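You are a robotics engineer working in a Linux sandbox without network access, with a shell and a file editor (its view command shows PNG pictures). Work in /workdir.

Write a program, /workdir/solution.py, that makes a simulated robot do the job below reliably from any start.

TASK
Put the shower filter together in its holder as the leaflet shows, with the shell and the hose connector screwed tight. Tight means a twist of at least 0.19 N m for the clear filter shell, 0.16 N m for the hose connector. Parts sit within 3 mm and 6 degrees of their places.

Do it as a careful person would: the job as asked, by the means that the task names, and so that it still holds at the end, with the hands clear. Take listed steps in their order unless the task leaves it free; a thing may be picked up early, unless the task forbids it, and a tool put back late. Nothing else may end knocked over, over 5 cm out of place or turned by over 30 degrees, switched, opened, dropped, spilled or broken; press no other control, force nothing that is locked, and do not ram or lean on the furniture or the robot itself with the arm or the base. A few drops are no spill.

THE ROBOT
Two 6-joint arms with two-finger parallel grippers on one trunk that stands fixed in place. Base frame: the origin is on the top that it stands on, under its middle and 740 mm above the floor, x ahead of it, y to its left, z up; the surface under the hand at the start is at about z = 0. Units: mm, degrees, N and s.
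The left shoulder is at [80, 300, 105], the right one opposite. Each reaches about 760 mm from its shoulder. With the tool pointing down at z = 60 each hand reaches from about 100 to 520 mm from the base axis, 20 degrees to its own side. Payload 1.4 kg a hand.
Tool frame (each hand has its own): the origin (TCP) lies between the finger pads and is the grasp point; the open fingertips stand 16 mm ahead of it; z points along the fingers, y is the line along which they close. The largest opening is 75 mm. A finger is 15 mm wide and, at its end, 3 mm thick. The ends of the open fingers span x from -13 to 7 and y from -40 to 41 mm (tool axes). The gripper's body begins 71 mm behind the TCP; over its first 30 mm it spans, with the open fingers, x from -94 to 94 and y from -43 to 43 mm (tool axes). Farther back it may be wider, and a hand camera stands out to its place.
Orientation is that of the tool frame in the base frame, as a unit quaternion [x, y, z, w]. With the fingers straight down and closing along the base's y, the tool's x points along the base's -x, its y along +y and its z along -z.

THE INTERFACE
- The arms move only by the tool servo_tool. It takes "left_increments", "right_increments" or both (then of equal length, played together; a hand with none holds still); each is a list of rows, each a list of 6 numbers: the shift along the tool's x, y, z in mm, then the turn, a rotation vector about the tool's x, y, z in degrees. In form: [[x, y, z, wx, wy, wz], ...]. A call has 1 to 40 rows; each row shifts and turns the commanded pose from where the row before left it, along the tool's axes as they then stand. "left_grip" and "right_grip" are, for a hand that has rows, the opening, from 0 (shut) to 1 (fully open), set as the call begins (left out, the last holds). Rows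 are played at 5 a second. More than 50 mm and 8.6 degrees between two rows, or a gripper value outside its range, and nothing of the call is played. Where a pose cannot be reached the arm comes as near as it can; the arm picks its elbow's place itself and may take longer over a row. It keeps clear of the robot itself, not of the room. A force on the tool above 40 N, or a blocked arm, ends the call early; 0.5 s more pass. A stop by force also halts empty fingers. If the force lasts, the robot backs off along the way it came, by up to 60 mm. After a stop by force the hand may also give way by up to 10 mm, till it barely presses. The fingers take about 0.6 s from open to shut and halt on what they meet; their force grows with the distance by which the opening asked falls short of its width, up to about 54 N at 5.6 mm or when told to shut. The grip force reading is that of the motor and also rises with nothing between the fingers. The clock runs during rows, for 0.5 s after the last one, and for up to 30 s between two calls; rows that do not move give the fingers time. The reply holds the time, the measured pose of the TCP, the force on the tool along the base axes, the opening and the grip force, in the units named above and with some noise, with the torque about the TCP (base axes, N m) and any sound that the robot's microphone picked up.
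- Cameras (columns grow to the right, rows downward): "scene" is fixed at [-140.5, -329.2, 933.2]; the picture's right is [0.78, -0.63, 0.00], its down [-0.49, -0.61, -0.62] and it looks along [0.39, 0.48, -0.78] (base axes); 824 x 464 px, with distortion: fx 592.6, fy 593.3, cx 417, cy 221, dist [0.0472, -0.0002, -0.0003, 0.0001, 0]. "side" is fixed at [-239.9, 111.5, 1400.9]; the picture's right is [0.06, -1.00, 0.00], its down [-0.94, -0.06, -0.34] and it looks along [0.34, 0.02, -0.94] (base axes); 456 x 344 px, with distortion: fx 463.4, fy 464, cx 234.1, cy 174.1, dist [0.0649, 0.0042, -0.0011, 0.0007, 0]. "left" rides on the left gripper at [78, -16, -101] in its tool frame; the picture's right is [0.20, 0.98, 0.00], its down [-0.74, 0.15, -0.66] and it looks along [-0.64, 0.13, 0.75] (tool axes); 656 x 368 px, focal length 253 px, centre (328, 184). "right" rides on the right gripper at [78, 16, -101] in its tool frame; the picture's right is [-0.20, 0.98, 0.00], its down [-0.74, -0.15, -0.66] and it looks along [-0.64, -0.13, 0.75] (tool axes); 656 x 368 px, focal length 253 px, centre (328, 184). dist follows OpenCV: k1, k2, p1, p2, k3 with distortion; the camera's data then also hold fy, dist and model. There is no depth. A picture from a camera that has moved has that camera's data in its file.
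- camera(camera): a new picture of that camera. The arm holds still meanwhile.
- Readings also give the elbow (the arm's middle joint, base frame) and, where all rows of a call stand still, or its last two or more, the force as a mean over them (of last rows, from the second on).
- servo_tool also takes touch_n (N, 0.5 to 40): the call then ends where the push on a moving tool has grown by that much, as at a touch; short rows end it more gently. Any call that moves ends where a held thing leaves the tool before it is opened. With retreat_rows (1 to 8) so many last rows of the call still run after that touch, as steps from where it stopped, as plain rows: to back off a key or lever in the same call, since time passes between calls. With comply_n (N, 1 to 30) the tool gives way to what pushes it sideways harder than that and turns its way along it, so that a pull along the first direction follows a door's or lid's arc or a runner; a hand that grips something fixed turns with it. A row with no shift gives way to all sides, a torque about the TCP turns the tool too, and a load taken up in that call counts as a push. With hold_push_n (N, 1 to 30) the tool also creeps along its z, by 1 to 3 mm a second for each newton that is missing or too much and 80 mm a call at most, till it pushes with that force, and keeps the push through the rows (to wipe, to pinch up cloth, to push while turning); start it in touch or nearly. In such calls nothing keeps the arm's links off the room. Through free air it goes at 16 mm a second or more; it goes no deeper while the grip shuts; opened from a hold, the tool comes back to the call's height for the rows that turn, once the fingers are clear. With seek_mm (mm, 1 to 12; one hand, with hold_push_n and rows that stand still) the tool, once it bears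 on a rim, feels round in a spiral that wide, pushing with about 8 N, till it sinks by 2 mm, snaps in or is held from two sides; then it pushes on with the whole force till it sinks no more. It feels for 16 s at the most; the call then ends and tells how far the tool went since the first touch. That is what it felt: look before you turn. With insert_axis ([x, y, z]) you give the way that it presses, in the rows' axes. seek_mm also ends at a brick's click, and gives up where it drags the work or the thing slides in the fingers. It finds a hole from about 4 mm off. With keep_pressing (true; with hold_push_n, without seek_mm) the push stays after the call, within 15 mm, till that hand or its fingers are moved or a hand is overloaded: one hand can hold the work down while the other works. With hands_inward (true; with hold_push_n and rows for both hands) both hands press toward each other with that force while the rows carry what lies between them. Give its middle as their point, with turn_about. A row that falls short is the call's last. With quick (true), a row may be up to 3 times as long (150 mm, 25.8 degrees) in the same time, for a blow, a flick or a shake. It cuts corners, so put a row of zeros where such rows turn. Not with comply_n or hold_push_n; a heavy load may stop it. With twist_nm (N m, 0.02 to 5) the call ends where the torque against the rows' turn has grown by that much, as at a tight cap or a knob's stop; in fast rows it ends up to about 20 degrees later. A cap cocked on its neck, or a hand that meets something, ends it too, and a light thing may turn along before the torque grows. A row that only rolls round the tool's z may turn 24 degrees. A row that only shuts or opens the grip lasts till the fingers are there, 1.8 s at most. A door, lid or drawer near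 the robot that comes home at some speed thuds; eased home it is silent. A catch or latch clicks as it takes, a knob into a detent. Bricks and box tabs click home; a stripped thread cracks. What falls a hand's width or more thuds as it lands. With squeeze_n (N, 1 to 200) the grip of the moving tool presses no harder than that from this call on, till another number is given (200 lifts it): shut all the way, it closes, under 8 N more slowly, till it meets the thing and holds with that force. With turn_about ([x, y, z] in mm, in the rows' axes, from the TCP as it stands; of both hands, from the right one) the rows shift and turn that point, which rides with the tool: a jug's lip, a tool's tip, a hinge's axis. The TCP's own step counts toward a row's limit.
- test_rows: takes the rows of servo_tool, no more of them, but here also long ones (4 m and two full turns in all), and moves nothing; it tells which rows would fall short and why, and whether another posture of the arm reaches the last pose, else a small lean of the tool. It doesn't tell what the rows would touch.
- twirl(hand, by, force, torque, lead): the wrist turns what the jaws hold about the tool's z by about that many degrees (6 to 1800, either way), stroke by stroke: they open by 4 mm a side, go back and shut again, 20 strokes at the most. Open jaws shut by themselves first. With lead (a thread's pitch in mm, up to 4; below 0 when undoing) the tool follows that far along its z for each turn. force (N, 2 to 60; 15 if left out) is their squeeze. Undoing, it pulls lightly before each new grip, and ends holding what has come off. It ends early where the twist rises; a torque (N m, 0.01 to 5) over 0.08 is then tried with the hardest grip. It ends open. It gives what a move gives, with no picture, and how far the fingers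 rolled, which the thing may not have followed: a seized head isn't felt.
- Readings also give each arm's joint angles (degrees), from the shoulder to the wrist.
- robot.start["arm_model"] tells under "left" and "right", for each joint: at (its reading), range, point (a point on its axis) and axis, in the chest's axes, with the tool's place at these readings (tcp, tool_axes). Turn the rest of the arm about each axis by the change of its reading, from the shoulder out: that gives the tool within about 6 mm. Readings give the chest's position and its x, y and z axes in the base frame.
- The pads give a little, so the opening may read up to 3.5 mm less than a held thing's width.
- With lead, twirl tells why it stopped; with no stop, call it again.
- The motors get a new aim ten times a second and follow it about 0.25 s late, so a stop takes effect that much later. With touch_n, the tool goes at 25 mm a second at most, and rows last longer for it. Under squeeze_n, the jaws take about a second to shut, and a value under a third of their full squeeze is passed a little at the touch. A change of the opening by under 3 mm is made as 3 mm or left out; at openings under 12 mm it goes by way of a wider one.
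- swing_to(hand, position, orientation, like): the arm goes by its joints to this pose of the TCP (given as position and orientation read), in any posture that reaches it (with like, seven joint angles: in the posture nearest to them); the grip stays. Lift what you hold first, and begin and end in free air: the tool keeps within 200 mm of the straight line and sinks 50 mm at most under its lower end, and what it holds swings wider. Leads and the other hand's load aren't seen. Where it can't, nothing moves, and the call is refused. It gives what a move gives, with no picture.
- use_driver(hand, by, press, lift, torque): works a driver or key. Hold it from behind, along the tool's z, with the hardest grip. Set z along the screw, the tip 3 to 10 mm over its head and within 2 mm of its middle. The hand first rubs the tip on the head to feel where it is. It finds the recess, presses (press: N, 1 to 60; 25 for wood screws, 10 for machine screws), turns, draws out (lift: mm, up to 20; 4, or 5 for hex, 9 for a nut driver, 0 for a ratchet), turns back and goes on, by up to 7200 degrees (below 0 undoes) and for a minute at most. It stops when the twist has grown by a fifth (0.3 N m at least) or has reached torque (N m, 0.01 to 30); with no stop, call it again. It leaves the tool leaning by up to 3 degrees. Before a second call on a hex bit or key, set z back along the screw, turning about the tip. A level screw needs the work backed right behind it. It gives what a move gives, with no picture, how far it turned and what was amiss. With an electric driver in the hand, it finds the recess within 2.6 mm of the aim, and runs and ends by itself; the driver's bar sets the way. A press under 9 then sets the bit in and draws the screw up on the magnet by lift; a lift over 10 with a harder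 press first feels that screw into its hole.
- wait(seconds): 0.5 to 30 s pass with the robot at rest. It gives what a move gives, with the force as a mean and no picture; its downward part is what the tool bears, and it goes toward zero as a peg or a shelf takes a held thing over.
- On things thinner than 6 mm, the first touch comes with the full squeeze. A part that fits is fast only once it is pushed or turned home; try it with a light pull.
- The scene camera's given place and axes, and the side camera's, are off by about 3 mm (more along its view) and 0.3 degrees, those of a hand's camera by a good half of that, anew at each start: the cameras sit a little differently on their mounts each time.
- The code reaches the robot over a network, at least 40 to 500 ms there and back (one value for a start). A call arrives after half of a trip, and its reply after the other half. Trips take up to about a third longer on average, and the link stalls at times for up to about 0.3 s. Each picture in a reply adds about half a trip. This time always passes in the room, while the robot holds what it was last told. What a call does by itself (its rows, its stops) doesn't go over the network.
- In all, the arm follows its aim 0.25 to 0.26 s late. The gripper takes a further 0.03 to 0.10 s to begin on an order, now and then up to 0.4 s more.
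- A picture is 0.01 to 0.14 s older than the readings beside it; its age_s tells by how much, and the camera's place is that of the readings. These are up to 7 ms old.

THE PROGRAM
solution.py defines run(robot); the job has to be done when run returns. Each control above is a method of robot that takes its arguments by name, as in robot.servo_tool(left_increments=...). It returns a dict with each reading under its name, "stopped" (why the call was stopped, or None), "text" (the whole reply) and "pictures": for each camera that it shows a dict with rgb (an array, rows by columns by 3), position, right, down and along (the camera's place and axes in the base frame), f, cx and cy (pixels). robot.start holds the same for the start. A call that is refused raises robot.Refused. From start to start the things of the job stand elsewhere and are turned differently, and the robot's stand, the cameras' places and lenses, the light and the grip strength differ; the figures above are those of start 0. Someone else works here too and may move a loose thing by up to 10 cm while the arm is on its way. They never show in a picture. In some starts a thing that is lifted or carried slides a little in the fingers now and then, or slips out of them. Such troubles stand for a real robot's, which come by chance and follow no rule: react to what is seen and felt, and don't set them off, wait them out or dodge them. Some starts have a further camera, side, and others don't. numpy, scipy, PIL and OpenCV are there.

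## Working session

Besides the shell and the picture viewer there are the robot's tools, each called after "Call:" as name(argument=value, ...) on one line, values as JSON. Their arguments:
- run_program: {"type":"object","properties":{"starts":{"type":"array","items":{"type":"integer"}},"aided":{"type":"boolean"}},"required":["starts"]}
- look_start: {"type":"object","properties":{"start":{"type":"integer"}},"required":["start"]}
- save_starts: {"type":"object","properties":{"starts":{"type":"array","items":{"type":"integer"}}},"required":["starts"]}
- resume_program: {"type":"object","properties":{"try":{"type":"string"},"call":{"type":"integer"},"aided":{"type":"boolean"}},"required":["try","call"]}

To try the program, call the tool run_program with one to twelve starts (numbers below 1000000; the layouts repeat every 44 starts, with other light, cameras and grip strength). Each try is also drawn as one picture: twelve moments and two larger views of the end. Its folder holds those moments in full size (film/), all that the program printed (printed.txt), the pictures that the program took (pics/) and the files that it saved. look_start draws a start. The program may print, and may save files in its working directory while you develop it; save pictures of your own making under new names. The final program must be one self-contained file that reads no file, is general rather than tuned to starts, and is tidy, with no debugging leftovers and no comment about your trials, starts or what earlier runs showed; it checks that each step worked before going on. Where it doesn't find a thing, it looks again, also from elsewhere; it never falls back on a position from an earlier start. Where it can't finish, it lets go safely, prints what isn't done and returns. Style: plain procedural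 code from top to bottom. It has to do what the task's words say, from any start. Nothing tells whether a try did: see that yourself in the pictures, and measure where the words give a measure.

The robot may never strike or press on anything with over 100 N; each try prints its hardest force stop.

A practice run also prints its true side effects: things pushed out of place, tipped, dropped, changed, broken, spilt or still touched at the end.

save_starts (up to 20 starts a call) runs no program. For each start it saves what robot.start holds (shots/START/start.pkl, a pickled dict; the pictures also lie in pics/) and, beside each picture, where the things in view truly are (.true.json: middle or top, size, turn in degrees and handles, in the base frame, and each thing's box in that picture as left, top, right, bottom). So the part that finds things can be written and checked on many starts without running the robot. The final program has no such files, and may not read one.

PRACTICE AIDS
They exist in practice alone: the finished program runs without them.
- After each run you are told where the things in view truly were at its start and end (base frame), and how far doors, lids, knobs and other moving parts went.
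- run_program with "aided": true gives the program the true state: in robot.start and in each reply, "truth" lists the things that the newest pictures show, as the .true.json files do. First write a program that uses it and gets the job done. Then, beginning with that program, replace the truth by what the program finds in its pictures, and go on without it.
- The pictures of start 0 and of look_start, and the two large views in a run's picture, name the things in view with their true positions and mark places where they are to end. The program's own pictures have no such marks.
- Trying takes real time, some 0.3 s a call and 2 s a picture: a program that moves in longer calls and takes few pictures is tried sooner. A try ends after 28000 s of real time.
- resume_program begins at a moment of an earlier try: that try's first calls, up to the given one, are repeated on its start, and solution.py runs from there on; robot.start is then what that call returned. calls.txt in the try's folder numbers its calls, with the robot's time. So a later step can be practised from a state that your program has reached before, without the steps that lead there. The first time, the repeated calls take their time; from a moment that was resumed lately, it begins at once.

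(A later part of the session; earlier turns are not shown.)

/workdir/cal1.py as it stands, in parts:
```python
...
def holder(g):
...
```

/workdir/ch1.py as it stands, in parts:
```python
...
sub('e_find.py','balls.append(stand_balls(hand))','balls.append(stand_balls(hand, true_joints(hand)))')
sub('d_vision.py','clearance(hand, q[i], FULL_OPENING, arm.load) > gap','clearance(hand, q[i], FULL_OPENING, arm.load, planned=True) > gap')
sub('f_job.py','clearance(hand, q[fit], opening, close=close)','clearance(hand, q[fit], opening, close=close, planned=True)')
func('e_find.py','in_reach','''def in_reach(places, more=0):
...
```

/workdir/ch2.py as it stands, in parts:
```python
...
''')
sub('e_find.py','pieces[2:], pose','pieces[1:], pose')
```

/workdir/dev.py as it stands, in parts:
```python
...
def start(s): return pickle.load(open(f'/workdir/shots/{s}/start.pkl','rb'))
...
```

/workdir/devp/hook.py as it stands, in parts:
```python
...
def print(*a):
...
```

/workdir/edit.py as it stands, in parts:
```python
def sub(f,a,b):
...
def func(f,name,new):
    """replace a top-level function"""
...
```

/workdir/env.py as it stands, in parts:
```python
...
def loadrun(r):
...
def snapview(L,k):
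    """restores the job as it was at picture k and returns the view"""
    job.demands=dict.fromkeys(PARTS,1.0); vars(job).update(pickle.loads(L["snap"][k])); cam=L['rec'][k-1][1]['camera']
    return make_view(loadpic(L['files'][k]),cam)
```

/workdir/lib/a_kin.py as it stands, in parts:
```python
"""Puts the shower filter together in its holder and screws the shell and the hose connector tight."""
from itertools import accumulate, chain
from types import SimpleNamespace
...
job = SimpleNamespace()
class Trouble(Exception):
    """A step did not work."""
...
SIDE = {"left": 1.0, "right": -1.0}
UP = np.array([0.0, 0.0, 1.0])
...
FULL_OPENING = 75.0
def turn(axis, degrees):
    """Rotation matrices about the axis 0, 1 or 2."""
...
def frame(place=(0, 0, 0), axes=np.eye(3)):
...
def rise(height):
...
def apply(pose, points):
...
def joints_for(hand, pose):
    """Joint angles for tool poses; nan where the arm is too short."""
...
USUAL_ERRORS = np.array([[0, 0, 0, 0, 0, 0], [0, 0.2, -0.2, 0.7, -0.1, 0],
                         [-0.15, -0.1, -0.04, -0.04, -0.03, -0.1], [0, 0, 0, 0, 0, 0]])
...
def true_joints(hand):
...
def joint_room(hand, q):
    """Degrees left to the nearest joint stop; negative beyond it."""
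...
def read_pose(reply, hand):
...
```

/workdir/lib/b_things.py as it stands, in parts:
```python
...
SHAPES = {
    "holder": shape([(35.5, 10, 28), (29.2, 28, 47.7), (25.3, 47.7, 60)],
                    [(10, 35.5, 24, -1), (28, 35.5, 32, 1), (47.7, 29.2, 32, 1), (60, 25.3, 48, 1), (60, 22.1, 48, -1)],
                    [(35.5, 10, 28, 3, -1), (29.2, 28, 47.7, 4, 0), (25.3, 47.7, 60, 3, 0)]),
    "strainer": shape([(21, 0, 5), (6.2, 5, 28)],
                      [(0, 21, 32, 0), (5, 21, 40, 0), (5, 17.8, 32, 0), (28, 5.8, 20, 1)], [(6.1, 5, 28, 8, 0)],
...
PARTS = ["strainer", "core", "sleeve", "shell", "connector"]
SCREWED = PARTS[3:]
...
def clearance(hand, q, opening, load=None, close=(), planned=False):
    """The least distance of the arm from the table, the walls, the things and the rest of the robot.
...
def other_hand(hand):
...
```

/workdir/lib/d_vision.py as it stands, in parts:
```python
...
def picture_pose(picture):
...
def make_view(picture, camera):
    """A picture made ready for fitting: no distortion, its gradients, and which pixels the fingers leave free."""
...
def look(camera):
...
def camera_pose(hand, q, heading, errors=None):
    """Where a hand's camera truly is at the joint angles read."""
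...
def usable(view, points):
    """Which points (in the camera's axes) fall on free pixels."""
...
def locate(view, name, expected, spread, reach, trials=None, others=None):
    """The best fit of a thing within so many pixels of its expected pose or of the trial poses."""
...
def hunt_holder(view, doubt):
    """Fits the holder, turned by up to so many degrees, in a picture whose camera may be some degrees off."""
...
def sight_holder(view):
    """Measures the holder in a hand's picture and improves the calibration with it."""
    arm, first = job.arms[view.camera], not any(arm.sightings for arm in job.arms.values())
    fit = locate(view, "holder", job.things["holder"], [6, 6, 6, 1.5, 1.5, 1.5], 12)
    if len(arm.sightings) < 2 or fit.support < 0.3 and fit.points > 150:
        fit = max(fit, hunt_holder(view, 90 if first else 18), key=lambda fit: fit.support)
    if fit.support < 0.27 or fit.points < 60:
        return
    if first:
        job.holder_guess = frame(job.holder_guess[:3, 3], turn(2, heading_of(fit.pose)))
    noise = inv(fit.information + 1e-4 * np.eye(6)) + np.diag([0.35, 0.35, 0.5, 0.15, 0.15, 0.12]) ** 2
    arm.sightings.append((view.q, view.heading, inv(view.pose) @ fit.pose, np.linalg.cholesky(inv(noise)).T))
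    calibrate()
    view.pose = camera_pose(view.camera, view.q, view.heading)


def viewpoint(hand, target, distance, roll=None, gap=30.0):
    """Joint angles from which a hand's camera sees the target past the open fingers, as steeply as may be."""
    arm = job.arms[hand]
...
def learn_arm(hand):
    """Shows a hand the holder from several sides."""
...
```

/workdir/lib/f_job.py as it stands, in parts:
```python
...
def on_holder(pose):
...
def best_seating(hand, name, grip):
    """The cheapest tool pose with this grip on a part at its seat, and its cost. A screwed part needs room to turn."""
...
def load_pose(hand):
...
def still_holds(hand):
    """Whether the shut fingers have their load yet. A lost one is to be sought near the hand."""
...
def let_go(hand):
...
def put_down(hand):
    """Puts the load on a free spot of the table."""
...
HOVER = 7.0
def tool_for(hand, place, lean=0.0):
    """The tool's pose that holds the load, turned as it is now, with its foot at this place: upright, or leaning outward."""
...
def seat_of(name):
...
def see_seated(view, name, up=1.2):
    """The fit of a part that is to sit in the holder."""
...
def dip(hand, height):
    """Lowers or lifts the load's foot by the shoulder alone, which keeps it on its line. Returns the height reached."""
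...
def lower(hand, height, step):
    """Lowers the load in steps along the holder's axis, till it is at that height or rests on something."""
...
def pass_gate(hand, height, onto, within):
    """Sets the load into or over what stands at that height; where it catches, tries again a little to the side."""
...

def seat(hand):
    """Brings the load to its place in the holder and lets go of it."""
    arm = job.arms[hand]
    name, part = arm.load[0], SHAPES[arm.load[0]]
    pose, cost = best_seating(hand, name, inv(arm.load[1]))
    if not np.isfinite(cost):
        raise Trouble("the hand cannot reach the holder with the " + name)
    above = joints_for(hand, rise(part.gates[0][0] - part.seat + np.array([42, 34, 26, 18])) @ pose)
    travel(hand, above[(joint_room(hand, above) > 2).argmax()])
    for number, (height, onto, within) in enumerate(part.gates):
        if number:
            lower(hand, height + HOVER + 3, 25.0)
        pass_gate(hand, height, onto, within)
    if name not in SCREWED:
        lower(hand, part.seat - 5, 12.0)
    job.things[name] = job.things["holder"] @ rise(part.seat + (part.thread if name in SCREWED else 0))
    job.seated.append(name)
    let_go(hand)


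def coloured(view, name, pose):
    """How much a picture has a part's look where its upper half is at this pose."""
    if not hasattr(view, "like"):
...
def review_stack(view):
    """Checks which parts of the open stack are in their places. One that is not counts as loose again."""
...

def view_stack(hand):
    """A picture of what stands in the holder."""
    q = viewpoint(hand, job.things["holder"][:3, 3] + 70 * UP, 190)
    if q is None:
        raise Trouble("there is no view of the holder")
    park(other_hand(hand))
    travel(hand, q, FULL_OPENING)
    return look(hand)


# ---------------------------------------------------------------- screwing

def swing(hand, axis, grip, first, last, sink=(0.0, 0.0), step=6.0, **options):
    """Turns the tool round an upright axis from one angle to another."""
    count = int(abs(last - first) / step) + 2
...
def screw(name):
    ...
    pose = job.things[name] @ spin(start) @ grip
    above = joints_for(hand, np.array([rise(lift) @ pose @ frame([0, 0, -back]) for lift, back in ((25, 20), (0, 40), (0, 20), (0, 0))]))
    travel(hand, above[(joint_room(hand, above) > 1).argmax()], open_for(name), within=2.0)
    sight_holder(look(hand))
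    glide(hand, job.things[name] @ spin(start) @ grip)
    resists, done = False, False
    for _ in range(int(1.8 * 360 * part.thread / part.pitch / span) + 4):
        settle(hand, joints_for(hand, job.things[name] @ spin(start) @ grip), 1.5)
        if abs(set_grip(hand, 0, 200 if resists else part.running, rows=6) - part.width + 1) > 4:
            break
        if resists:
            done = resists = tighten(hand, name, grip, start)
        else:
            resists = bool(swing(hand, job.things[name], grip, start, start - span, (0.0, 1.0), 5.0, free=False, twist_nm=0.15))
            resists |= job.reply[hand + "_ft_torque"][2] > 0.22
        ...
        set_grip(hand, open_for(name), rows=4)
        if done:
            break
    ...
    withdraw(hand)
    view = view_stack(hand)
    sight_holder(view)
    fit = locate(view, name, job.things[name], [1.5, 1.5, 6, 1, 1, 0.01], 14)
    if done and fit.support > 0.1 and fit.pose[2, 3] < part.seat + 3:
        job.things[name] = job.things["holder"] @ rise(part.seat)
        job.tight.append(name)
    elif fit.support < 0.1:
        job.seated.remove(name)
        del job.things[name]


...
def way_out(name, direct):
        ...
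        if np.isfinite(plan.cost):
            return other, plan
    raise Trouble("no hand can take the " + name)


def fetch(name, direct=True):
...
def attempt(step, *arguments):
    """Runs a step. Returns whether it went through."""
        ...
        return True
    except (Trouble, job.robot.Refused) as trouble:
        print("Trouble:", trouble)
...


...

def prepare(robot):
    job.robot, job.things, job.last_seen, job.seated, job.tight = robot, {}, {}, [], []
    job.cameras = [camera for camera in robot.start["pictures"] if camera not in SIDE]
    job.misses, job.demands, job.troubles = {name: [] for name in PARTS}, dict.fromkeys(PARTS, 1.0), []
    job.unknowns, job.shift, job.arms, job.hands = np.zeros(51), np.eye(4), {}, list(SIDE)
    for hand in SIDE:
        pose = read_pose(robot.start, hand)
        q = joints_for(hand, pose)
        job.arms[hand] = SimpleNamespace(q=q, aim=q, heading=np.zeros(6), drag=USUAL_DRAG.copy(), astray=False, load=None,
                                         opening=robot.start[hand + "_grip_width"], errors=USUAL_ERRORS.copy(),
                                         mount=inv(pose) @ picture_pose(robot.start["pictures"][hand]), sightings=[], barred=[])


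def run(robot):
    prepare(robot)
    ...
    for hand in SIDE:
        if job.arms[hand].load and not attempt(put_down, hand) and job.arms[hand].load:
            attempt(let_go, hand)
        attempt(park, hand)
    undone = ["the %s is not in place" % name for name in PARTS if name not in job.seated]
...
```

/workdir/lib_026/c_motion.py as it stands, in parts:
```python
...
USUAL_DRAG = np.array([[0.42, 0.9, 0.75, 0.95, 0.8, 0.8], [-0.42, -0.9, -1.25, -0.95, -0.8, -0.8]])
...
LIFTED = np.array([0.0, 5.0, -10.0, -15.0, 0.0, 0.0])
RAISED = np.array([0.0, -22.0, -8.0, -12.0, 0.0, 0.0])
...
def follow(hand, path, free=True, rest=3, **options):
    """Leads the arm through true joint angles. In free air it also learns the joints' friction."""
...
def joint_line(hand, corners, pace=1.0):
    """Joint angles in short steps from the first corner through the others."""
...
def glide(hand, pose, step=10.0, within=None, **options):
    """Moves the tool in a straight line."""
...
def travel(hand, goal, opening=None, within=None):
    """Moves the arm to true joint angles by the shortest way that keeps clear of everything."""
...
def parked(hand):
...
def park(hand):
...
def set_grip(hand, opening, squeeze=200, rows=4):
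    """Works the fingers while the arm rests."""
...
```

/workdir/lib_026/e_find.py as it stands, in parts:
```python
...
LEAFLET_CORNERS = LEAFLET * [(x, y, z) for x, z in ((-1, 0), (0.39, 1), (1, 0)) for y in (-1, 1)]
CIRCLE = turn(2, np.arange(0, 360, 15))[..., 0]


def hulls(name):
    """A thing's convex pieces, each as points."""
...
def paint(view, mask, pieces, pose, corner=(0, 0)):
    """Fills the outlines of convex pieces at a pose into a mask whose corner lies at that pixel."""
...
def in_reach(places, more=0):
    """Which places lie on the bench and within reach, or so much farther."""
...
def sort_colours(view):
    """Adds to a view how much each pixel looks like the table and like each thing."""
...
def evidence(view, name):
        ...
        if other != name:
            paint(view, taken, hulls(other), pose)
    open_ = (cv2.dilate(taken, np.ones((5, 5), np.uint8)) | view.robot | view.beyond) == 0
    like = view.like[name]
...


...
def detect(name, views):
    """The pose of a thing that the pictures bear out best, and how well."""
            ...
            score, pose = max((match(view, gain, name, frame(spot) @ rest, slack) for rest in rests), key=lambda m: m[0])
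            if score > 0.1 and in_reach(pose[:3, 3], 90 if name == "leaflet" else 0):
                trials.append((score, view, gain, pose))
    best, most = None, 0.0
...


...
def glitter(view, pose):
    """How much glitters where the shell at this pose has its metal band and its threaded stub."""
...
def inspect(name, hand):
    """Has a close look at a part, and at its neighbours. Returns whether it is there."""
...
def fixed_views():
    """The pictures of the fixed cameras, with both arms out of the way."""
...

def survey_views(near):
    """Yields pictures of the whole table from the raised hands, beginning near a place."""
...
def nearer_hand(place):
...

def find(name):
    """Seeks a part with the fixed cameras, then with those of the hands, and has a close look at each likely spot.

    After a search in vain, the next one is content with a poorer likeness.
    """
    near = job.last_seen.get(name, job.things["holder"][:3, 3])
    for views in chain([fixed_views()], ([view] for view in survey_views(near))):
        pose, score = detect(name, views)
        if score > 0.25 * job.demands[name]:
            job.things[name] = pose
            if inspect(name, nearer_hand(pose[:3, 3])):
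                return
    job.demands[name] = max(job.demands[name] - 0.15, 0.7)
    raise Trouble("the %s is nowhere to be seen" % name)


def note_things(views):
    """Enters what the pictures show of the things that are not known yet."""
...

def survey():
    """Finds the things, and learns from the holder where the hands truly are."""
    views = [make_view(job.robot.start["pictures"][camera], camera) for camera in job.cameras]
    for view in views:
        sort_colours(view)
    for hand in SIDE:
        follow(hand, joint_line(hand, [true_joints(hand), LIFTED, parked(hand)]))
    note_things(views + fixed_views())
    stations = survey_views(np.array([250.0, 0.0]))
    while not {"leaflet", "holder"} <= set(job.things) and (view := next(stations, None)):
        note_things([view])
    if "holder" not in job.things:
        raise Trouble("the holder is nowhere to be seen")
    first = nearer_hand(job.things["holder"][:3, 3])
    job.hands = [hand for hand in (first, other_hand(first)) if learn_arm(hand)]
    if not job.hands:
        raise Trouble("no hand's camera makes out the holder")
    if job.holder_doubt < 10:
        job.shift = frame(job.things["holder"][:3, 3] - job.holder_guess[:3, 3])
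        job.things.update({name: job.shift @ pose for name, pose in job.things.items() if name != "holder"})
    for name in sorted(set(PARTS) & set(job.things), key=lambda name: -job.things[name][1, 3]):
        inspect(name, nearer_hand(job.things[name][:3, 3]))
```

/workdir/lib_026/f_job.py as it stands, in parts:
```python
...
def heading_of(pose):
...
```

```bash
cd /workdir && grep -n "def heading_of\|accumulate\|20, 0, 55" lib/*.py; cat > /tmp/e2.py <<'EOF'
from edit import *
# ---- finding
sub('e_find.py', '''            paint(view, taken, hulls(other), pose)
''', '''            paint(view, taken, [1.06 * LEAFLET_CORNERS] if other == "leaflet" else hulls(other), pose)
''')
sub('e_find.py', '''            if score > 0.1 and in_reach(pose[:3, 3], 90 if name == "leaflet" else 0):
                trials.append((score, view, gain, pose))''', '''            passed = any(norm(pose[:2, 3] - place[:2]) < 90 for other, place in job.passed if other == name)
            if score > 0.1 and in_reach(pose[:3, 3], 90 if name == "leaflet" else 0) and not passed:
                trials.append((score, view, gain, pose))''')
func('e_find.py', 'survey_views', '''
def survey_views(marks, hands=SIDE):
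    """Yields pictures of the whole table from the raised hands, first those that show the most of these points."""
    def shown(hand, q):
        seen = apply(inv(camera_pose(hand, q, 0)), marks)
        return (usable(job.arms[hand].open_view, seen) / norm(seen, axis=1)).sum()

    stations = [(hand, RAISED + [swing * SIDE[hand], 0, 0, 0, -38 * way * SIDE[hand], 90 * way * SIDE[hand]])
                for hand in hands for swing, way in ((-75, 1), (-35, 1), (10, 1), (55, -1), (-100, -1), (-55, -1), (-10, -1))]
    for hand, q in sorted(stations, key=lambda station: -shown(*station)):
        if clearance(hand, q, FULL_OPENING, planned=True) > 15:
            park(other_hand(hand))
            travel(hand, q, FULL_OPENING)
            yield look(hand)


def round_about(place):
    return place * [1, 1, 0] + np.vstack([60 * CIRCLE[::4], 150 * CIRCLE[::2]])
''')
func('e_find.py', 'find', '''
def find(name):
    """Seeks a part with the fixed cameras, then with those of the hands, and has a close look at each likely spot.

    After a search in vain, the next one is content with a poorer likeness and passes over no place.
    """
    near = job.last_seen.get(name, job.things["holder"][:3, 3])
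    for views in chain([fixed_views()], ([view] for view in survey_views(round_about(near)))):
        pose, score = detect(name, views)
        if score > 0.25 * job.demands[name]:
            job.things[name] = pose
            if inspect(name, nearer_hand(pose[:3, 3])):
                return
    job.demands[name], job.passed = max(job.demands[name] - 0.15, 0.7), []
    raise Trouble("the %s is nowhere to be seen" % name)
''')
func('e_find.py', 'note_things', '''
def note_things(views, names):
    """Enters what the pictures show of these things."""
    for name in names:
        pose, score = detect(name, views)
        if score > (0.5 if name == "holder" else 0.3 if name == "leaflet" else 0.4):
            job.things[name] = pose
            if name == "holder":
                job.holder_guess, job.holder_doubt = pose, 0.6 * min(view.slack for view in views)


def meet_holder():
    """Lets both arms learn from the holder. Returns whether one did; if not, what was seen is not to be trusted."""
    first = nearer_hand(job.things["holder"][:3, 3])
    job.hands = [hand for hand in (first, other_hand(first)) if learn_arm(hand)]
    if not job.hands:
        job.things = {}
        for arm in job.arms.values():
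            arm.sightings = []
    return bool(job.hands)
''')
func('e_find.py', 'survey', '''
def survey():
    """Finds the things roughly, learns from the holder where the hands truly are, and then looks at them all again."""
    fixed = [make_view(job.robot.start["pictures"][camera], camera) for camera in job.cameras]
    for view in fixed:
        sort_colours(view)
    for hand in SIDE:
        follow(hand, joint_line(hand, [true_joints(hand), LIFTED, parked(hand)]))
    fixed += fixed_views()
    from_hands = accumulate([view] for view in survey_views(round_about(np.array([400.0, 0.0, 0.0]))))
    for count, views in enumerate(chain([fixed], from_hands)):
        note_things(views, [name for name in ["leaflet", "holder"] + PLAINEST_FIRST if name not in job.things])
        if "holder" in job.things and ("leaflet" in job.things or count > 3) and meet_holder():
            break
    else:
        raise Trouble("the holder is nowhere to be seen")
    if job.holder_doubt < 10:
        job.shift = frame(job.things["holder"][:3, 3] - job.holder_guess[:3, 3])
        for view in fixed:
            view.pose = job.shift @ view.pose
    marks = round_about(job.things["holder"][:3, 3])
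    if "leaflet" in job.things:
        marks = np.vstack([marks, apply(job.things["leaflet"], np.tile(LEAFLET_CORNERS, (3, 1)))])
    views = fixed + [view for hand in job.hands for view in islice(survey_views(marks, [hand]), 1)]
    job.things = {name: pose for name, pose in job.things.items() if name not in PARTS}
    note_things(views, ["leaflet"] + PLAINEST_FIRST)
    for name in sorted(set(PARTS) & set(job.things), key=lambda name: -job.things[name][1, 3]):
        inspect(name, nearer_hand(job.things[name][:3, 3]))
''')
sub('e_find.py', '''CIRCLE = turn(2, np.arange(0, 360, 15))[..., 0]
''', '''CIRCLE = turn(2, np.arange(0, 360, 15))[..., 0]
PLAINEST_FIRST = ["strainer", "sleeve", "core", "shell", "connector"]
''')
sub('a_kin.py', "import accumulate, chain", "import accumulate, chain, islice")
# ---- job
func('f_job.py', 'prepare', '''
def prepare(robot):
    job.robot, job.things, job.last_seen, job.passed, job.seated, job.tight = robot, {}, {}, [], [], []
    job.cameras = [camera for camera in robot.start["pictures"] if camera not in SIDE]
    job.misses, job.demands, job.troubles = {name: [] for name in PARTS}, dict.fromkeys(PARTS, 1.0), []
    job.unknowns, job.shift, job.arms, job.hands = np.zeros(51), np.eye(4), {}, list(SIDE)
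    for hand in SIDE:
        pose, picture = read_pose(robot.start, hand), robot.start["pictures"][hand]
        q = joints_for(hand, pose)
        job.arms[hand] = SimpleNamespace(q=q, aim=q, heading=np.zeros(6), drag=USUAL_DRAG.copy(), astray=False, load=None,
                                         opening=robot.start[hand + "_grip_width"], errors=USUAL_ERRORS.copy(),
                                         mount=inv(pose) @ picture_pose(picture), sightings=[], barred=[])
        job.arms[hand].open_view = make_view(picture, hand)
''')
sub('f_job.py', '''            return other, plan
    raise Trouble("no hand can take the " + name)''', '''            return other, plan
    if not on_holder(job.things[name]):
        job.passed.append((name, job.things.pop(name)[:3, 3]))
    raise Trouble("no hand can take the " + name)''')
func('f_job.py', 'seat', '''
def seat(hand):
    """Brings the load to its place in the holder and lets go of it."""
    arm = job.arms[hand]
    name, part = arm.load[0], SHAPES[arm.load[0]]
    if not on_holder(load_pose(hand)):
        pose, cost = best_seating(hand, name, inv(arm.load[1]))
        if not np.isfinite(cost):
            raise Trouble("the hand cannot reach the holder with the " + name)
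        above = joints_for(hand, rise(part.gates[0][0] - part.seat + np.array([42, 34, 26, 18])) @ pose)
        travel(hand, above[(joint_room(hand, above) > 2).argmax()])
    for number, (height, onto, within) in enumerate(part.gates):
        if load_pose(hand)[2, 3] > height - 3 or on_top(hand):
            if number:
                lower(hand, height + HOVER + 3, 25.0)
            pass_gate(hand, height, onto, within)
    if name not in SCREWED:
        lower(hand, part.seat - 5, 12.0)
    job.things[name] = job.things["holder"] @ rise(part.seat + (part.thread if name in SCREWED else 0))
    job.seated.append(name)
    let_go(hand)
'''.replace(" or on_top(hand)", ""))
func('f_job.py', 'recover', '''
def clear_away(hand):
    """Lifts the load off the holder, if it is there, and puts it on the table."""
    if on_holder(load_pose(hand)):
        top = SHAPES[job.arms[hand].load[0]].gates[0][0]
        glide(hand, tool_for(hand, job.things["holder"][:3, 3] + (top + 18) * UP), step=5.0)
    put_down(hand)


def set_down(hand):
    """Lowers the load right where it is, till it rests on something."""
    for _ in range(40):
        height = load_pose(hand)[2, 3]
        if dip(hand, height - 12) > height - 4:
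            break


def unload(hand):
    """Frees a hand of its load, without dropping it."""
    arm = job.arms[hand]
    if arm.load:
        attempt(set_grip, hand, 0, SHAPES[arm.load[0]].squeeze, 8)
    if arm.load and still_holds(hand):
        attempt(clear_away, hand)
    if arm.load:
        attempt(set_down, hand)
        attempt(let_go, hand)


def recover():
    """After a step that failed: frees the hands, and looks at what stands in the holder."""
    for hand in SIDE:
        unload(hand)
    if "shell" not in job.seated:
        review_stack(view_stack(job.hands[0]))
''')
sub('f_job.py', '''        if job.arms[hand].load and not attempt(put_down, hand) and job.arms[hand].load:
            attempt(let_go, hand)
        attempt(park, hand)''', '''        unload(hand)
        attempt(park, hand)''')
sub('f_job.py', "except (Trouble, job.robot.Refused) as trouble:", "except (Trouble, ValueError, job.robot.Refused) as trouble:")
sub('/workdir/env.py', "job.demands=dict.fromkeys(PARTS,1.0);", "job.demands=dict.fromkeys(PARTS,1.0); job.passed=[];")
EOF
PYTHONPATH=. python3 /tmp/e2.py; cat build.py; cat det2.py
```

```text
lib/a_kin.py:2:from itertools import accumulate, chain
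lib/a_kin.py:66:def heading_of(pose):
lib/b_things.py:49:FOREARM_BALLS = np.array([(10, 0, 5, 52), (20, 0, 55, 48), (80, 0, 58, 40), (135, 0, 60, 38), (190, 0, 60, 40)], float)
import sys,glob
files=sorted(glob.glob('/workdir/lib/[a-z]_*.py'))
extra=sys.argv[1:]
src=''.join(open(f).read() for f in files)+''.join('\n\n'+open(f).read() for f in extra)
open('/workdir/solution.py','w').write(src.rstrip()+'\n')
print(len(src.splitlines()),'lines')
from det import *
import time
cams=sys.argv[1].split(','); ss=eval(sys.argv[2]); H={}
for s in ss:
    S=setup(s); T={NAMES.get(n,n):truepose(t) for n,t in truth(s).items()}
    t0=time.time(); V=views_of(S,cams); out=f'{s:2d}'
    for name in ['leaflet','holder','strainer','sleeve','core','shell','connector']:
        p,sc=detect(name,V)
        if p is None: out+=f' | {name[:3]} none      '; continue
        if sc>0.4: job.things[name]=p
        if name=='holder': H[s]=(p,sc); out+=f' | hol {sc:.2f} {p[0,3]:3.0f},{p[1,3]:4.0f},{np.degrees(np.arctan2(p[1,0],p[0,0])):3.0f}'; continue
        if name not in T: out+=f' | {name[:3]} {sc:.2f}  ?? '; continue
        m=rise(SHAPES[name].height/2 if name in SHAPES else 0); e=norm((p@m-T[name]@m)[:2,3]); k=2 if name=='shell' else 0
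        a=np.degrees(np.arccos(np.clip(p[:3,k]@T[name][:3,k],-1,1)))
        out+=f' | {name[:3]} {sc:.2f} {e:3.0f}'+('!' if e>15 and sc>.4 else ' ')+(f'{a:3.0f}' if name in('shell','leaflet') else '')
    print(out,f'{time.time()-t0:.0f}s',flush=True)
```

```bash
cd /workdir && cat > /tmp/e3.py <<'EOF'
from edit import *
func('f_job.py', 'review_stack', '''
def seek_on_holder(view, name):
    """The fit of a part anywhere over its seat, and whether the picture bears it out."""
    part = SHAPES[name]
    trials = seat_of(name) @ rise(np.arange(0, part.gates[0][0] - part.seat + 5, 8.0))
    fit = max((locate(view, name, trial, [5, 5, 5, 6, 6, 0.01], 12) for trial in trials), key=lambda fit: fit.support)
    return fit, fit.support > 0.25 and coloured(view, name, fit.pose) > 0.5


def review_stack(view):
    """Checks the open stack from the top down. A part that lies on the holder but not in its place counts as loose."""
    sight_holder(view)
    for name in PARTS[len(job.seated)::-1]:
        if name in job.things and not on_holder(job.things[name]):
            continue
        if name in SCREWED and name in job.seated:
            return
        if name not in SCREWED:
            fit = see_seated(view, name, 4.0)
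            print("   review", name, round(fit.support, 2), round(coloured(view, name, fit.pose), 2), fit.pose[2, 3] - SHAPES[name].seat)
            if fit.support > 0.25 and fit.pose[2, 3] < SHAPES[name].seat + 3 and coloured(view, name, fit.pose) > 0.5:
                job.seated = PARTS[:PARTS.index(name) + 1]
                job.things.update({part: seat_of(part) for part in job.seated})
                return
        job.seated = PARTS[:PARTS.index(name)]
        job.things.pop(name, None)
        fit, there = seek_on_holder(view, name)
        if there:
            job.things[name] = fit.pose
            return
''')
sub('f_job.py', '''    if "shell" not in job.seated:
        review_stack(view_stack(job.hands[0]))''', '''    review_stack(view_stack(job.hands[0]))''')
EOF
PYTHONPATH=. python3 /tmp/e3.py; cat > so.py <<'EOF'
from env import *
for d in sorted(sum([glob.glob('runs/'+a+'*') for a in sys.argv[1:]],[])):
    L=loadrun(d); row=[]
    log=open(d+'/log.txt').read()
    import re
    pics=[int(m) for m in re.findall(r'>> review_stack \[\] call (\d+)',log)]+[F['pic'] for F in L['fits'] if F['caller']=='screw']
    for k in sorted(set(pics)):
        v=snapview(L,k); S=list(job.seated)
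        if not S: continue
        top=S[-1]; nxt=PARTS[len(S)] if len(S)<5 else None
        for n,tag in ((top,'+'),(nxt,'-')):
            if n is None: continue
            keep=dict(job.things); job.things.pop(n,None)
            f,t=seek_on_holder(v,n); row.append('%s%s %2.0f/%2.0f'%(tag,n[:3],100*f.support,100*coloured(v,n,f.pose))+('' if n not in SCREWED else '/g%2.0f'%(100*glitter(v,f.pose)) if n=='shell' else '')+('!' if t!=(tag=='+') else ''))
            job.things=keep
    print(d[5:].ljust(12),' '.join(row),flush=True)
EOF
OMP_NUM_THREADS=1 python3 so.py 022 026 > /tmp/so1.txt & OMP_NUM_THREADS=1 python3 so.py 023 > /tmp/so2.txt; wait; cat /tmp/so1.txt /tmp/so2.txt
```

```text
022_start1   +str 53/100 -cor 12/ 6 +cor 63/93 -sle 23/21 +sle 44/79 -she  8/ 4/g 9 +sle 42/78 -she  8/ 0/g10 +she 40/74/g33 -con  5/16 +con 41/76
022_start10  +str 62/100 -cor 10/ 4 +cor 61/94 -sle 16/22 +sle 48/82 -she 10/39/g32 +she 46/70/g38 -con  7/ 0 +con 42/70
022_start11  +str 60/100 -cor 11/ 8 +cor 66/93 -sle 19/17 +sle 47/83 -she 11/50/g31 +she 44/71/g36 -con  5/19 +con 49/76
022_start13  +str 61/100 -cor 16/ 7 +cor 58/96 -sle 18/36 +sle 59/81 -she 11/36/g38 +she 47/71/g48 -con  6/ 8 +con 38/72
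022_start5   +str 58/100 -cor 10/ 4 +cor 60/93 -sle 18/22 +sle 48/81 -she 12/34/g34 +she 46/70/g40 -con  8/51 +con 35/73
022_start9   +str 66/100 -cor 12/ 2 +cor 60/94 -sle 21/16 +sle 48/81 -she  9/ 8/g18 +she 44/72/g36 -con  6/ 0 +con 48/63
026_start18  +str 57/100 -cor 11/ 7 +cor 59/95 -sle 24/27 +sle 53/83 -she  7/ 0/g 9 +she 52/70/g39 -con  6/10 +con 44/71 +con 47/72
026_start19  +str 67/100 -cor 12/ 7 +cor 57/94 -sle 16/17 +sle 50/82 -she 11/100/g13 +she 48/71/g38 -con  5/ 8 +con 45/72 +con 43/72
026_start20  
026_start21  +str 60/100 -cor  9/ 6 +cor 59/95 -sle 16/17 +cor 59/95 -sle 18/16 +cor 61/95 -sle 16/16 +cor 65/93 -sle 16/21 +sle 41/79 -she 12/ 0/g42 +sle 42/78 -she 11/ 1/g33 +sle 35/78 -she 12/ 0/g45 +cor 58/95 -sle 19/23
026_start22  +str 65/100 -cor 11/ 7 +cor 58/94 -sle 23/25 +cor 65/94 -sle 15/16 +sle 51/81 -she 12/40/g29 +she 49/78/g39 -con  5/ 7 +con 44/72
026_start23  +str 57/100 -cor 20/11 +cor 59/94 -sle 22/32 +sle 52/78 -she 11/35/g30 +she 44/71/g37 -con  5/13 +con 47/66
026_start37  +str 57/100 -cor 12/ 3 +cor 65/94 -sle 17/17 +sle 42/81 -she 13/39/g29 +she 45/73/g35 -con  6/ 6 +con 47/65
026_start59  
023_start12  +str 51/98 -cor  8/ 6 +cor 59/95 -sle 15/17 +sle 52/82 -she 10/37/g36 +she 47/70/g42 -con  8/10 +con 52/64
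023_start14  +str 60/100 -cor 11/ 6 +cor 15/ 2! -sle 15/20 +cor 50/93 -sle 15/30 +sle 41/76 -she 10/39/g27 +sle 45/84 -she 13/48/g36 +she 35/71/g31 -con  6/56 +con 51/72
023_start15  +str 52/100 -cor 18/ 5 +cor 53/93 -sle 23/30 +cor 53/92 -sle 22/31
023_start16  +str 64/100 -cor 12/ 4 +cor 62/94 -sle 19/20 +sle 52/80 -she 11/36/g26 +she 47/71/g37 -con  7/ 7
023_start17  +str 56/100 -cor 12/ 5 +cor 63/95 -sle 23/27 +sle 50/82 -she 10/ 0/g13 +she 44/71/g40 -con  6/ 7 +con 47/77
023_start36  +str 55/100 -cor 10/ 5 +cor 52/94 -sle 17/17 +sle 51/84 -she 11/ 6/g19 +sle 46/81 -she 11/41/g25 +she 36/70/g32 -con  7/ 0 +con 44/69
023_start38  +str 63/100 -cor 12/ 5 +cor 57/94 -sle 19/26 +sle 44/83 -she 13/43/g38 +she 44/71/g44 -con  6/ 9 +con 44/76
023_start42  +str 55/100 -cor  9/ 3 +cor 58/93 -sle 15/15 +sle 41/82 -she  9/ 0/g 6 +she 38/74/g39 -con  8/65 +con 43/82
```

```bash
cd /workdir && for s in 18 19; do grep -A60 ">> screw \['connector'\]" runs/026_start$s/log.txt | grep -v "STATE" | cut -c1-170 | head -70; echo; done
```

```text
 713.1   >> screw ['connector'] call 297
 722.1   fit 273 pic 300 right sight_holder holder sup 0.46 58 [ 1.2  0.5  0.5 -0.3  0.1  0.1] at [249.2  -7.    0.5]
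 736.1   stroke 149 False 28.7 31.7 [-0.17, 0.05, 0.02] 149.0 [ 1.11 -1.36  1.73]
 752.8   stroke 149 False 29.0 30.5 [-0.21, 0.1, 0.06] 148.2533292611227 [ 0.1  -1.2  -0.59]
 772.5   stroke 150 False 29.0 30.6 [-0.01, 0.01, 0.06] 147.5063175690664 [ 0.95 -1.38 -0.7 ]
 789.0   stroke 149 False 29.0 30.3 [-0.23, 0.12, 0.05] 146.75746212777935 [ 0.4  -1.43 -0.63]
 807.5   stroke 150 False 28.8 30.6 [-0.05, 0.05, 0.04] 146.01077027714553 [-0.06 -1.16  0.64]
 826.1   stroke 149 False 29.0 30.9 [-0.18, 0.11, 0.13] 145.26158592436087 [ 0.3  -1.07 -0.45]
 843.2   stroke 150 False 29.0 30.6 [-0.09, 0.08, 0.09] 144.51423732286165 [ 0.44 -1.38  0.21]
 862.1   stroke 149 False 28.7 28.8 [-0.13, 0.07, 0.05] 143.76636003870283 [ 0.36 -1.39  1.37]
 872.8   REPLY 336 stopped in row 32 (right hand): the torque grew by the amount asked; the commanded pose is now the measured one ["right joints allow a turn about the t
 880.7   stroke 149 True 29.0 30.5 [-0.1, 0.05, 0.06] 143.01922637850814 [ 0.1  -1.2  -0.05]
 892.9    tight 0.0 [-0.22, 0.17, 0.24] 53.1 -1.1999999999999886
 894.2    tight -2.0 [-0.16, 0.24, 0.24] 52.8 -3.3000000000000114
 895.5    tight -4.0 [-0.1, 0.18, 0.28] 53.3 -4.899999999999977
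 896.8    tight -6.0 [-0.07, 0.07, 0.25] 53.3 -6.600000000000023
 898.0    tight -8.0 [-0.13, 0.17, 0.28] 52.9 -8.699999999999989
 899.3    tight -10.0 [0.04, 0.06, 0.32] 52.7 -10.300000000000011
 900.6    tight -12.0 [-0.14, 0.22, 0.34] 53.0 -12.800000000000011
 901.8    tight -14.0 [0.11, -0.13, 0.31] 53.0 -13.699999999999989
 903.1    tight -16.0 [0.0, -0.03, 0.34] 52.8 -16.100000000000023
 904.4    tight -18.0 [0.08, -0.22, 0.41] 52.8 -17.899999999999977
 905.7    tight -20.0 [-0.05, 0.05, 0.47] 52.7 -19.399999999999977
 905.7   stroke 19 True 28.9 52.7 [-0.05, 0.05, 0.47] 142.2756737611372 [ 0.18  1.12 -0.97]
 915.7   fit 274 pic 357 right sight_holder holder sup 0.34 155 [-3.1  2.8  3.9  0.3  0.  -0.1] at [244.8  -4.7   3.9]
 915.7   fit 275 pic 357 right screw connector sup 0.42 145 [-2.3 -1.9  0.1  0.3 -0.3  0. ] at [245.6  -9.4 142.3]
 915.7   >> screw ['connector'] call 357
 923.4   fit 276 pic 360 right sight_holder holder sup 0.43 57 [ 0.2 -0.1  0.2 -0.2  0.   0.2] at [246.9  -9.2   0.2]
 927.2   REPLY 363 stopped in row 3 (right hand): the torque grew by the amount asked; the commanded pose is now the measured one ["right joints allow a turn about the to
 928.4   stroke 3 True 28.7 31.6 [0.05, -0.05, -0.3] 142.17889180540416 [-0.07 -2.24 -0.39]
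 936.9    tight 0.0 [-0.16, 0.14, 0.27] 53.1 -0.8000000000000114
 938.1    tight -2.0 [-0.06, 0.07, 0.39] 53.4 -1.8000000000000114
 939.4    tight -4.0 [-0.02, 0.01, 0.48] 52.7 -3.1000000000000227
 939.4   stroke 3 True 28.4 52.7 [-0.02, 0.01, 0.48] 142.16160561864774 [0.17 0.04 1.67]
 949.5   fit 277 pic 376 right sight_holder holder sup 0.40 165 [-1.5  1.2  2.5  0.2  0.2 -0.1] at [245.1  -7.9   2.5]
 949.5   fit 278 pic 376 right screw connector sup 0.46 145 [-1.3 -1.9 -0.9  0.2  0.  -0. ] at [245.3 -11.1 141.3]
 958.7 The filter is together and screwed tight.
 958.7   errors {'left': array([ 0.1,  0.6,  0.3,  1.3,  0. , -0.3]), 'right': array([ 0.4,  0.2,  1.2,  0.8, -1.4,  1.4])} [245.96  -9.85   0.  ] [-6.72 -8.66  0.  ]

1278.7   >> screw ['connector'] call 546
1291.3   fit 347 pic 551 right sight_holder holder sup 0.40 47 [-1.1  1.  -0.9 -0.1  0.2  0.5] at [308.7  28.4  -0.9]
1304.3   stroke 129 False 29.0 33.5 [-0.14, 0.12, 0.08] 149.0 [-0.44  0.7  -1.55]
1325.2   stroke 129 False 29.0 32.2 [-0.17, 0.06, 0.05] 148.3534291662848 [1.31 0.3  0.34]
1342.0   stroke 129 False 28.7 32.3 [-0.14, 0.07, 0.08] 147.7060821944658 [0.81 0.25 1.24]
1360.2   stroke 129 False 28.7 28.6 [-0.18, 0.05, 0.08] 147.0586234749954 [1.57 0.41 0.4 ]
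1379.0   stroke 130 False 29.0 33.2 [-0.02, 0.06, 0.06] 146.41125345458363 [ 1.93  0.22 -0.24]
1396.3   stroke 129 False 29.0 33.0 [-0.23, 0.12, 0.07] 145.7634169765604 [ 0.77  0.51 -0.02]
1414.9   stroke 130 False 28.7 29.1 [-0.03, 0.07, 0.09] 145.11670430478648 [0.42 0.56 0.29]
1436.5   stroke 129 False 28.7 32.1 [-0.18, 0.07, 0.06] 144.46864265441826 [0.65 0.33 1.63]
1458.8   stroke 129 False 29.0 30.9 [-0.19, 0.06, 0.05] 143.82288480360327 [1.44 0.4  0.07]
1477.2   stroke 130 False 29.0 29.8 [0.05, 0.01, 0.04] 143.17735234591305 [ 1.45  0.3  -0.28]
1485.4   REPLY 606 stopped in row 13 (right hand): the torque grew by the amount asked; the commanded pose is now the measured one ["right joints allow a turn about the t
1489.7   stroke 57 True 28.7 32.5 [0.05, 0.06, -0.21] 142.52853952061452 [1.56 0.47 1.03]
1502.6    tight 0.0 [-0.12, 0.13, 0.24] 49.8 -1.1999999999999886
1504.0    tight -2.0 [0.15, -0.15, 0.21] 50.1 -2.1999999999999886
1505.3    tight -4.0 [-0.08, 0.09, 0.25] 50.2 -4.800000000000011
1506.6    tight -6.0 [0.08, -0.18, 0.29] 50.1 -6.399999999999977
1508.0    tight -8.0 [-0.08, 0.2, 0.3] 50.3 -8.600000000000023
1509.3    tight -10.0 [0.0, -0.03, 0.34] 50.1 -10.199999999999989
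1510.6    tight -12.0 [-0.04, 0.16, 0.3] 50.5 -12.399999999999977
1512.0    tight -14.0 [0.07, -0.09, 0.35] 50.0 -14.300000000000011
1513.3    tight -16.0 [0.04, 0.06, 0.35] 50.3 -16.399999999999977
1514.7    tight -18.0 [-0.06, 0.14, 0.43] 49.8 -17.899999999999977
1514.7   stroke 18 True 28.7 49.8 [-0.06, 0.14, 0.43] 142.24560406183323 [0.45 0.87 1.06]
1525.1   fit 348 pic 627 right sight_holder holder sup 0.45 146 [-0.1  1.2  3.6  0.4  0.1  0. ] at [309.7  28.5   3.6]
1525.1   fit 349 pic 627 right screw connector sup 0.44 145 [-0.9 -1.4  0.3  0.5  0.   0. ] at [308.8  26.  142.4]
1525.1   >> screw ['connector'] call 627
1533.3   fit 350 pic 630 right sight_holder holder sup 0.44 56 [ 1.9 -0.1  0.2 -0.2 -0.1 -0. ] at [311.5  26.7   0.2]
1541.3   REPLY 635 stopped in row 3 (right hand): the torque grew by the amount asked; the commanded pose is now the measured one ["right joints allow a turn about the to
1542.5   stroke 4 True 29.0 33.1 [0.03, -0.02, -0.33] 142.15624198927222 [ 1.71 -0.39 -1.12]
1563.4    tight 0.0 [-0.14, 0.18, 0.34] 49.5 -0.6999999999999886
1564.8    tight -2.0 [-0.07, 0.04, 0.4] 49.8 -2.1000000000000227
1566.1    tight -4.0 [-0.02, 0.01, 0.36] 50.1 -4.0
1567.5    tight -6.0 [-0.04, 0.05, 0.34] 50.2 -6.199999999999989
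1568.8    tight -8.0 [-0.02, 0.0, 0.38] 49.7 -7.800000000000011
1570.1    tight -10.0 [-0.07, 0.05, 0.45] 49.6 -9.600000000000023
1570.1   stroke 10 True 28.7 49.6 [-0.07, 0.05, 0.45] 142.136916761157 [0.46 1.71 1.6 ]
1580.1   fit 351 pic 657 right sight_holder holder sup 0.43 143 [-0.1  0.7  2.4  0.4  0.2  0. ] at [309.6  27.5   2.4]
1580.1   fit 352 pic 657 right screw connector sup 0.43 145 [-0.4 -1.4 -0.1  0.3 -0.   0. ] at [309.1  25.5 142. ]
1589.2 The filter is together and screwed tight.
1589.2   errors {'left': array([-3.4, -0.1,  0.4, -4.9,  1.5,  3.2]), 'right': array([-2.6,  0. ,  1. ,  1.9, -1.8,  0.5])} [309.55  26.67   0.  ] [ -2.64 -13.82   0.  ]
```

```bash
cd /workdir && cat > so2.py <<'EOF'
from env import *
import re
for d in sorted(sum([glob.glob('runs/'+a+'*') for a in sys.argv[1:]],[])):
    L=loadrun(d); row=[]
    log=open(d+'/log.txt').read()
    pics=[int(m) for m in re.findall(r'>> review_stack \[\] call (\d+)',log)]+[F['pic'] for F in L['fits'] if F['caller']=='screw']
    for k in sorted(set(pics)):
        v=snapview(L,k); S=list(job.seated)
        if not S: continue
        n=S[-1]; arm=job.arms[v.camera]; c=len(arm.sightings); sight_holder(v)
        f=locate(v,n,seat_of(n),[1.5,1.5,6,1,1,.01],14); z0=f.pose[2,3]-SHAPES[n].seat
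        if len(arm.sightings)>c:
            v.pose=frame(job.things["holder"][:3, 3] - (v.pose @ arm.sightings[-1][2])[:3, 3]) @ v.pose
        f=locate(v,n,seat_of(n),[1.5,1.5,6,1,1,.01],14); z1=f.pose[2,3]-SHAPES[n].seat
        g,t=seek_on_holder(v,n)
        row.append('%s %4.1f %4.1f %4.1f%s'%(n[:3],z0,z1,g.pose[2,3]-SHAPES[n].seat,' ' if len(arm.sightings)>c else '?'))
    print(d[5:].ljust(12),'|'.join(row),flush=True)
EOF
OMP_NUM_THREADS=1 python3 so2.py 022 026 > /tmp/so1.txt & OMP_NUM_THREADS=1 python3 so2.py 023 > /tmp/so2.txt; wait; cat /tmp/so1.txt /tmp/so2.txt
```

```text
022_start1   str -2.4 -2.8 -0.2 |cor -4.6 -4.0 -4.1 |sle -1.6 -0.7 -0.5 |sle -1.2 -1.5 -1.2 |she -0.1 -0.8 -0.8 |con  1.5  1.1  1.0 
022_start10  str -2.1 -1.8  0.9 |cor -1.1 -1.6 -2.0 |sle -2.0 -2.3 -2.2 |she -1.4 -1.6 -1.6 |con  1.8  1.3  1.5 
022_start11  str -2.6 -2.7  0.5 |cor -1.7 -2.8 -3.1 |sle -1.2 -2.7 -1.8 |she  0.2 -1.5 -1.5 |con  2.3  0.8  0.8 
022_start13  str -3.1 -2.3  0.5 |cor -2.6 -2.7 -2.8 |sle -2.2 -2.8 -2.5 |she -2.4 -2.2 -2.3 |con  1.0  0.6  1.7 
022_start5   str -2.4 -2.3 -0.0 |cor -2.5 -1.8 -2.3 |sle -3.1 -2.3 -2.5 |she -1.2 -0.9 -1.0 |con  1.4  1.5  1.1 
022_start9   str -1.7 -1.7  4.4 |cor -2.9 -3.3 -3.0 |sle -2.9 -2.9 -2.3 |she -1.6 -2.2 -2.3 |con  1.1  0.8  1.0 
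026_start18  str -3.1 -3.4  4.2 |cor -2.3 -5.1 -4.9 |sle -1.5 -2.0 -1.8 |she -0.3 -2.5 -2.6 |con  3.5  0.7  0.9 |con  2.4  0.9  1.1 
026_start19  str -1.8 -1.9  1.0 |cor -5.8 -5.9 -6.3 |sle -4.2 -3.3 -2.9 |she  1.1 -2.0 -2.1 |con  3.4  1.1  1.3 |con  2.9  1.2  1.5 
026_start20  
026_start21  str -2.9 -3.5 -0.0 |cor -2.4 -2.3 -2.3 |cor -2.4 -2.2 -2.4 |cor -2.6 -2.7 -2.9 |cor -3.0 -3.1 -3.6 |sle -3.5 -3.4 -3.4 |sle -4.3 -4.3 -4.8 |sle -3.7 -3.7 -4.1 |cor -2.6 -2.6 -2.8 
026_start22  str -2.3 -2.5 -0.4 |cor -4.5 -4.0 -3.8 |cor -2.0 -1.9 -2.0 |sle -2.6 -2.9 -2.5 |she -0.7 -1.7 -1.7 |con  2.1  1.1  1.3 
026_start23  str -2.6 -2.6  0.3 |cor -3.2 -3.2 -3.0 |sle -3.1 -3.0 -3.0 |she -1.2 -1.0 -1.0 |con  0.3  0.2  0.5 
026_start37  str -0.2 -0.9  4.9 |cor -1.9 -3.3 -3.2 |sle -1.1 -1.5 -0.6 |she -0.2 -0.9 -1.0 |con  1.3  1.2  1.3 
026_start59  
023_start12  str -3.5 -3.1  0.1 |cor -1.5 -2.2 -1.7 |sle -2.3 -3.0 -2.9 |she -0.3 -1.7 -1.7 |con  1.2  0.6  1.0 
023_start14  str -2.0 -2.0  1.0 |cor -6.1 -5.3 11.3 |cor -4.1 -4.4 -5.7 |sle -1.4 -4.0 -3.6 |sle -1.4 -1.5 -1.6 |she  1.2 -0.3 -0.3 |con  0.6  0.6 -0.0 
023_start15  str -2.6 -3.3 -0.8 |cor -4.8 -5.7 -5.6 |cor -4.5 -5.0 -4.8 
023_start16  str -1.4 -1.0  1.1 |cor -2.4 -2.1 -2.0 |sle -2.6 -3.5 -3.2 |she -1.2 -2.4 -2.5 
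023_start17  str -2.0 -2.3  0.2 |cor -2.3 -1.9 -1.3 |sle -4.0 -3.5 -3.3 |she -0.6 -1.6 -1.6 |con  1.3  0.7  0.6 
023_start36  str -2.5 -2.8  4.4 |cor -3.9 -4.5 -4.4 |sle -2.0 -2.7 -2.2 |sle -1.8 -2.6 -2.9 |she -1.2 -2.1 -2.4 |con  0.7  0.1  0.2 
023_start38  str -2.6 -2.9 -0.7 |cor -1.7 -2.3 -2.7 |sle -2.0 -2.1 -1.0 |she -0.5 -0.9 -0.9 |con  2.0  0.9  1.4 
023_start42  str -3.1 -2.8 -0.7 |cor -4.5 -4.3 -4.2 |sle -3.1 -2.1 -0.5 |she  0.2 -1.4 -1.4 |con  1.0  0.5  0.5 
```

```bash
cd /workdir && cat > /tmp/e4.py <<'EOF'
from edit import *
sub('d_vision.py', '''    """Measures the holder in a hand's picture and improves the calibration with it."""''',
 '''    """Measures the holder in a hand's picture and improves the calibration with it. Returns whether it was made out."""''')
sub('d_vision.py', '''fit.points < 60:
        return
''', '''fit.points < 60:
        return False
''')
sub('d_vision.py', '''    view.pose = camera_pose(view.camera, view.q, view.heading)


def viewpoint''', '''    view.pose = camera_pose(view.camera, view.q, view.heading)
    return True


def viewpoint''')
func('f_job.py', 'view_stack', '''
def view_stack(hand):
    """A picture of what stands in the holder, with its camera placed by the holder itself."""
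    q = viewpoint(hand, job.things["holder"][:3, 3] + 70 * UP, 190)
    if q is None:
        raise Trouble("there is no view of the holder")
    park(other_hand(hand))
    travel(hand, q, FULL_OPENING)
    view = look(hand)
    if sight_holder(view):
        seen = view.pose @ job.arms[hand].sightings[-1][2]
        view.pose = frame(job.things["holder"][:3, 3] - seen[:3, 3]) @ view.pose
    return view
''')
sub('f_job.py', '''counts as loose."""
    sight_holder(view)
''', '''counts as loose."""
''')
sub('f_job.py', '''    view = view_stack(hand)
    sight_holder(view)
    fit = locate(view, name, job.things[name], [1.5, 1.5, 6, 1, 1, 0.01], 14)
    if done and fit.support > 0.1 and fit.pose[2, 3] < part.seat + 3:
        job.things[name] = job.things["holder"] @ rise(part.seat)
        job.tight.append(name)
    elif fit.support < 0.1:
        job.seated.remove(name)
        del job.things[name]
''', '''    fit = seek_on_holder(view_stack(hand), name)[0]
    lacking = fit.pose[2, 3] - part.seat
    print("   screwed", name, done, round(fit.support, 2), round(lacking, 1))
    if fit.support < 0.18:
        job.seated.remove(name)
        raise Trouble("the %s is no longer on the holder" % name)
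    job.things[name] = seat_of(name) @ rise(max(lacking, 0))
    if done and lacking < 4:
        job.tight.append(name)
    elif lacking > part.thread - 2 and not missed:
        job.seated.remove(name)
        raise Trouble("the %s has not taken its thread" % name)
    else:
        raise Trouble("the %s has not come tight" % name)
''')
sub('f_job.py', '''        if abs(set_grip(hand, 0, 200 if resists else part.running, rows=6) - part.width + 1) > 4:
            break
''', '''        missed = abs(set_grip(hand, 0, 200 if resists else part.running, rows=6) - part.width + 1) > 4
        if missed:
            break
''')
EOF
PYTHONPATH=. python3 /tmp/e4.py; cat > hh.py <<'EOF'
from env import *
import time
rng=np.random.default_rng(0)
for d in sorted(sum([glob.glob('runs/'+a+'*') for a in sys.argv[1:]],[])):
    L=loadrun(d); H=[F for F in L['fits'] if F['caller']=='sight_holder']
    row=[]; t0=time.time()
    for F in [F for F in H if F['reach']>20][:1]:
        v=snapview(L,F['pic']); h=job.things['holder'].copy(); row.append('yaw %.0f'%heading_of(h))
        for a in (0,33,-62,88):
            job.things['holder']=frame([*rng.uniform(-15,15,2),0])@frame(h[:3,3],turn(2,a)); f=hunt_holder(v,90); row.append('%2.0f@%4.0f'%(100*f.support,heading_of(f.pose)))
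    print(d[5:].ljust(12),'  '.join(row),'%.1fs'%((time.time()-t0)/4),flush=True)
EOF
OMP_NUM_THREADS=1 python3 hh.py 022 026 > /tmp/so1.txt & OMP_NUM_THREADS=1 python3 hh.py 023 > /tmp/so2.txt; wait; cat /tmp/so1.txt /tmp/so2.txt
```

```text
022_start1   yaw -2  43@   2  43@   2  43@   2  43@   2 0.7s
022_start10  yaw 2  42@   2  42@   2  42@   2  42@   2 0.8s
022_start11  yaw -4  42@   2  42@   2  42@   2  42@-178 0.7s
022_start13  yaw -0  46@   2  46@   2  46@   2  46@   2 0.7s
022_start5   yaw -4  42@   2  42@   2  42@   2  42@   2 0.7s
022_start9   yaw -2  44@   1  44@   1  44@   1  44@   1 0.7s
026_start18  yaw -3  44@   1  43@   1  44@   1  44@   1 0.7s
026_start19  yaw -5  39@  -3  39@  -3  39@  -3  39@  -3 0.8s
026_start20  yaw 2  47@  -1  47@  -1  47@  -1  47@ 179 0.6s
026_start21  yaw -17  45@  -0  45@  -0  44@  -0  45@ 180 0.7s
026_start22  yaw 5  46@  -0  46@  -0  46@  -0  46@  -0 0.6s
026_start23  yaw 2  41@  -5  41@  -5  41@  -5  41@ 175 0.7s
026_start37  yaw -3  40@  -1  39@  -1  39@  -1  39@  -1 0.7s
026_start59  yaw -0  40@   1  40@   1  40@   1  40@   1 0.7s
023_start12  yaw -2  46@  -2  45@  -2  46@  -2  46@ 178 0.6s
023_start14  yaw -2  41@  -2  41@  -2  41@  -2  41@ 178 0.6s
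023_start15  yaw -2  40@   1  40@   1  40@   1  40@   1 0.7s
023_start16  yaw -4  46@   1  46@   1  46@   1  46@   1 0.6s
023_start17  yaw -3  42@  -2  42@  -2  42@  -2  42@  -2 0.7s
023_start36  yaw -0  37@  -3  37@  -3  37@  -3  37@  -3 0.6s
023_start38  yaw -3  43@   1  43@   1  43@   1  43@   1 0.7s
023_start42  yaw -10  39@   2  39@   2  39@   2  39@   2 0.6s
```

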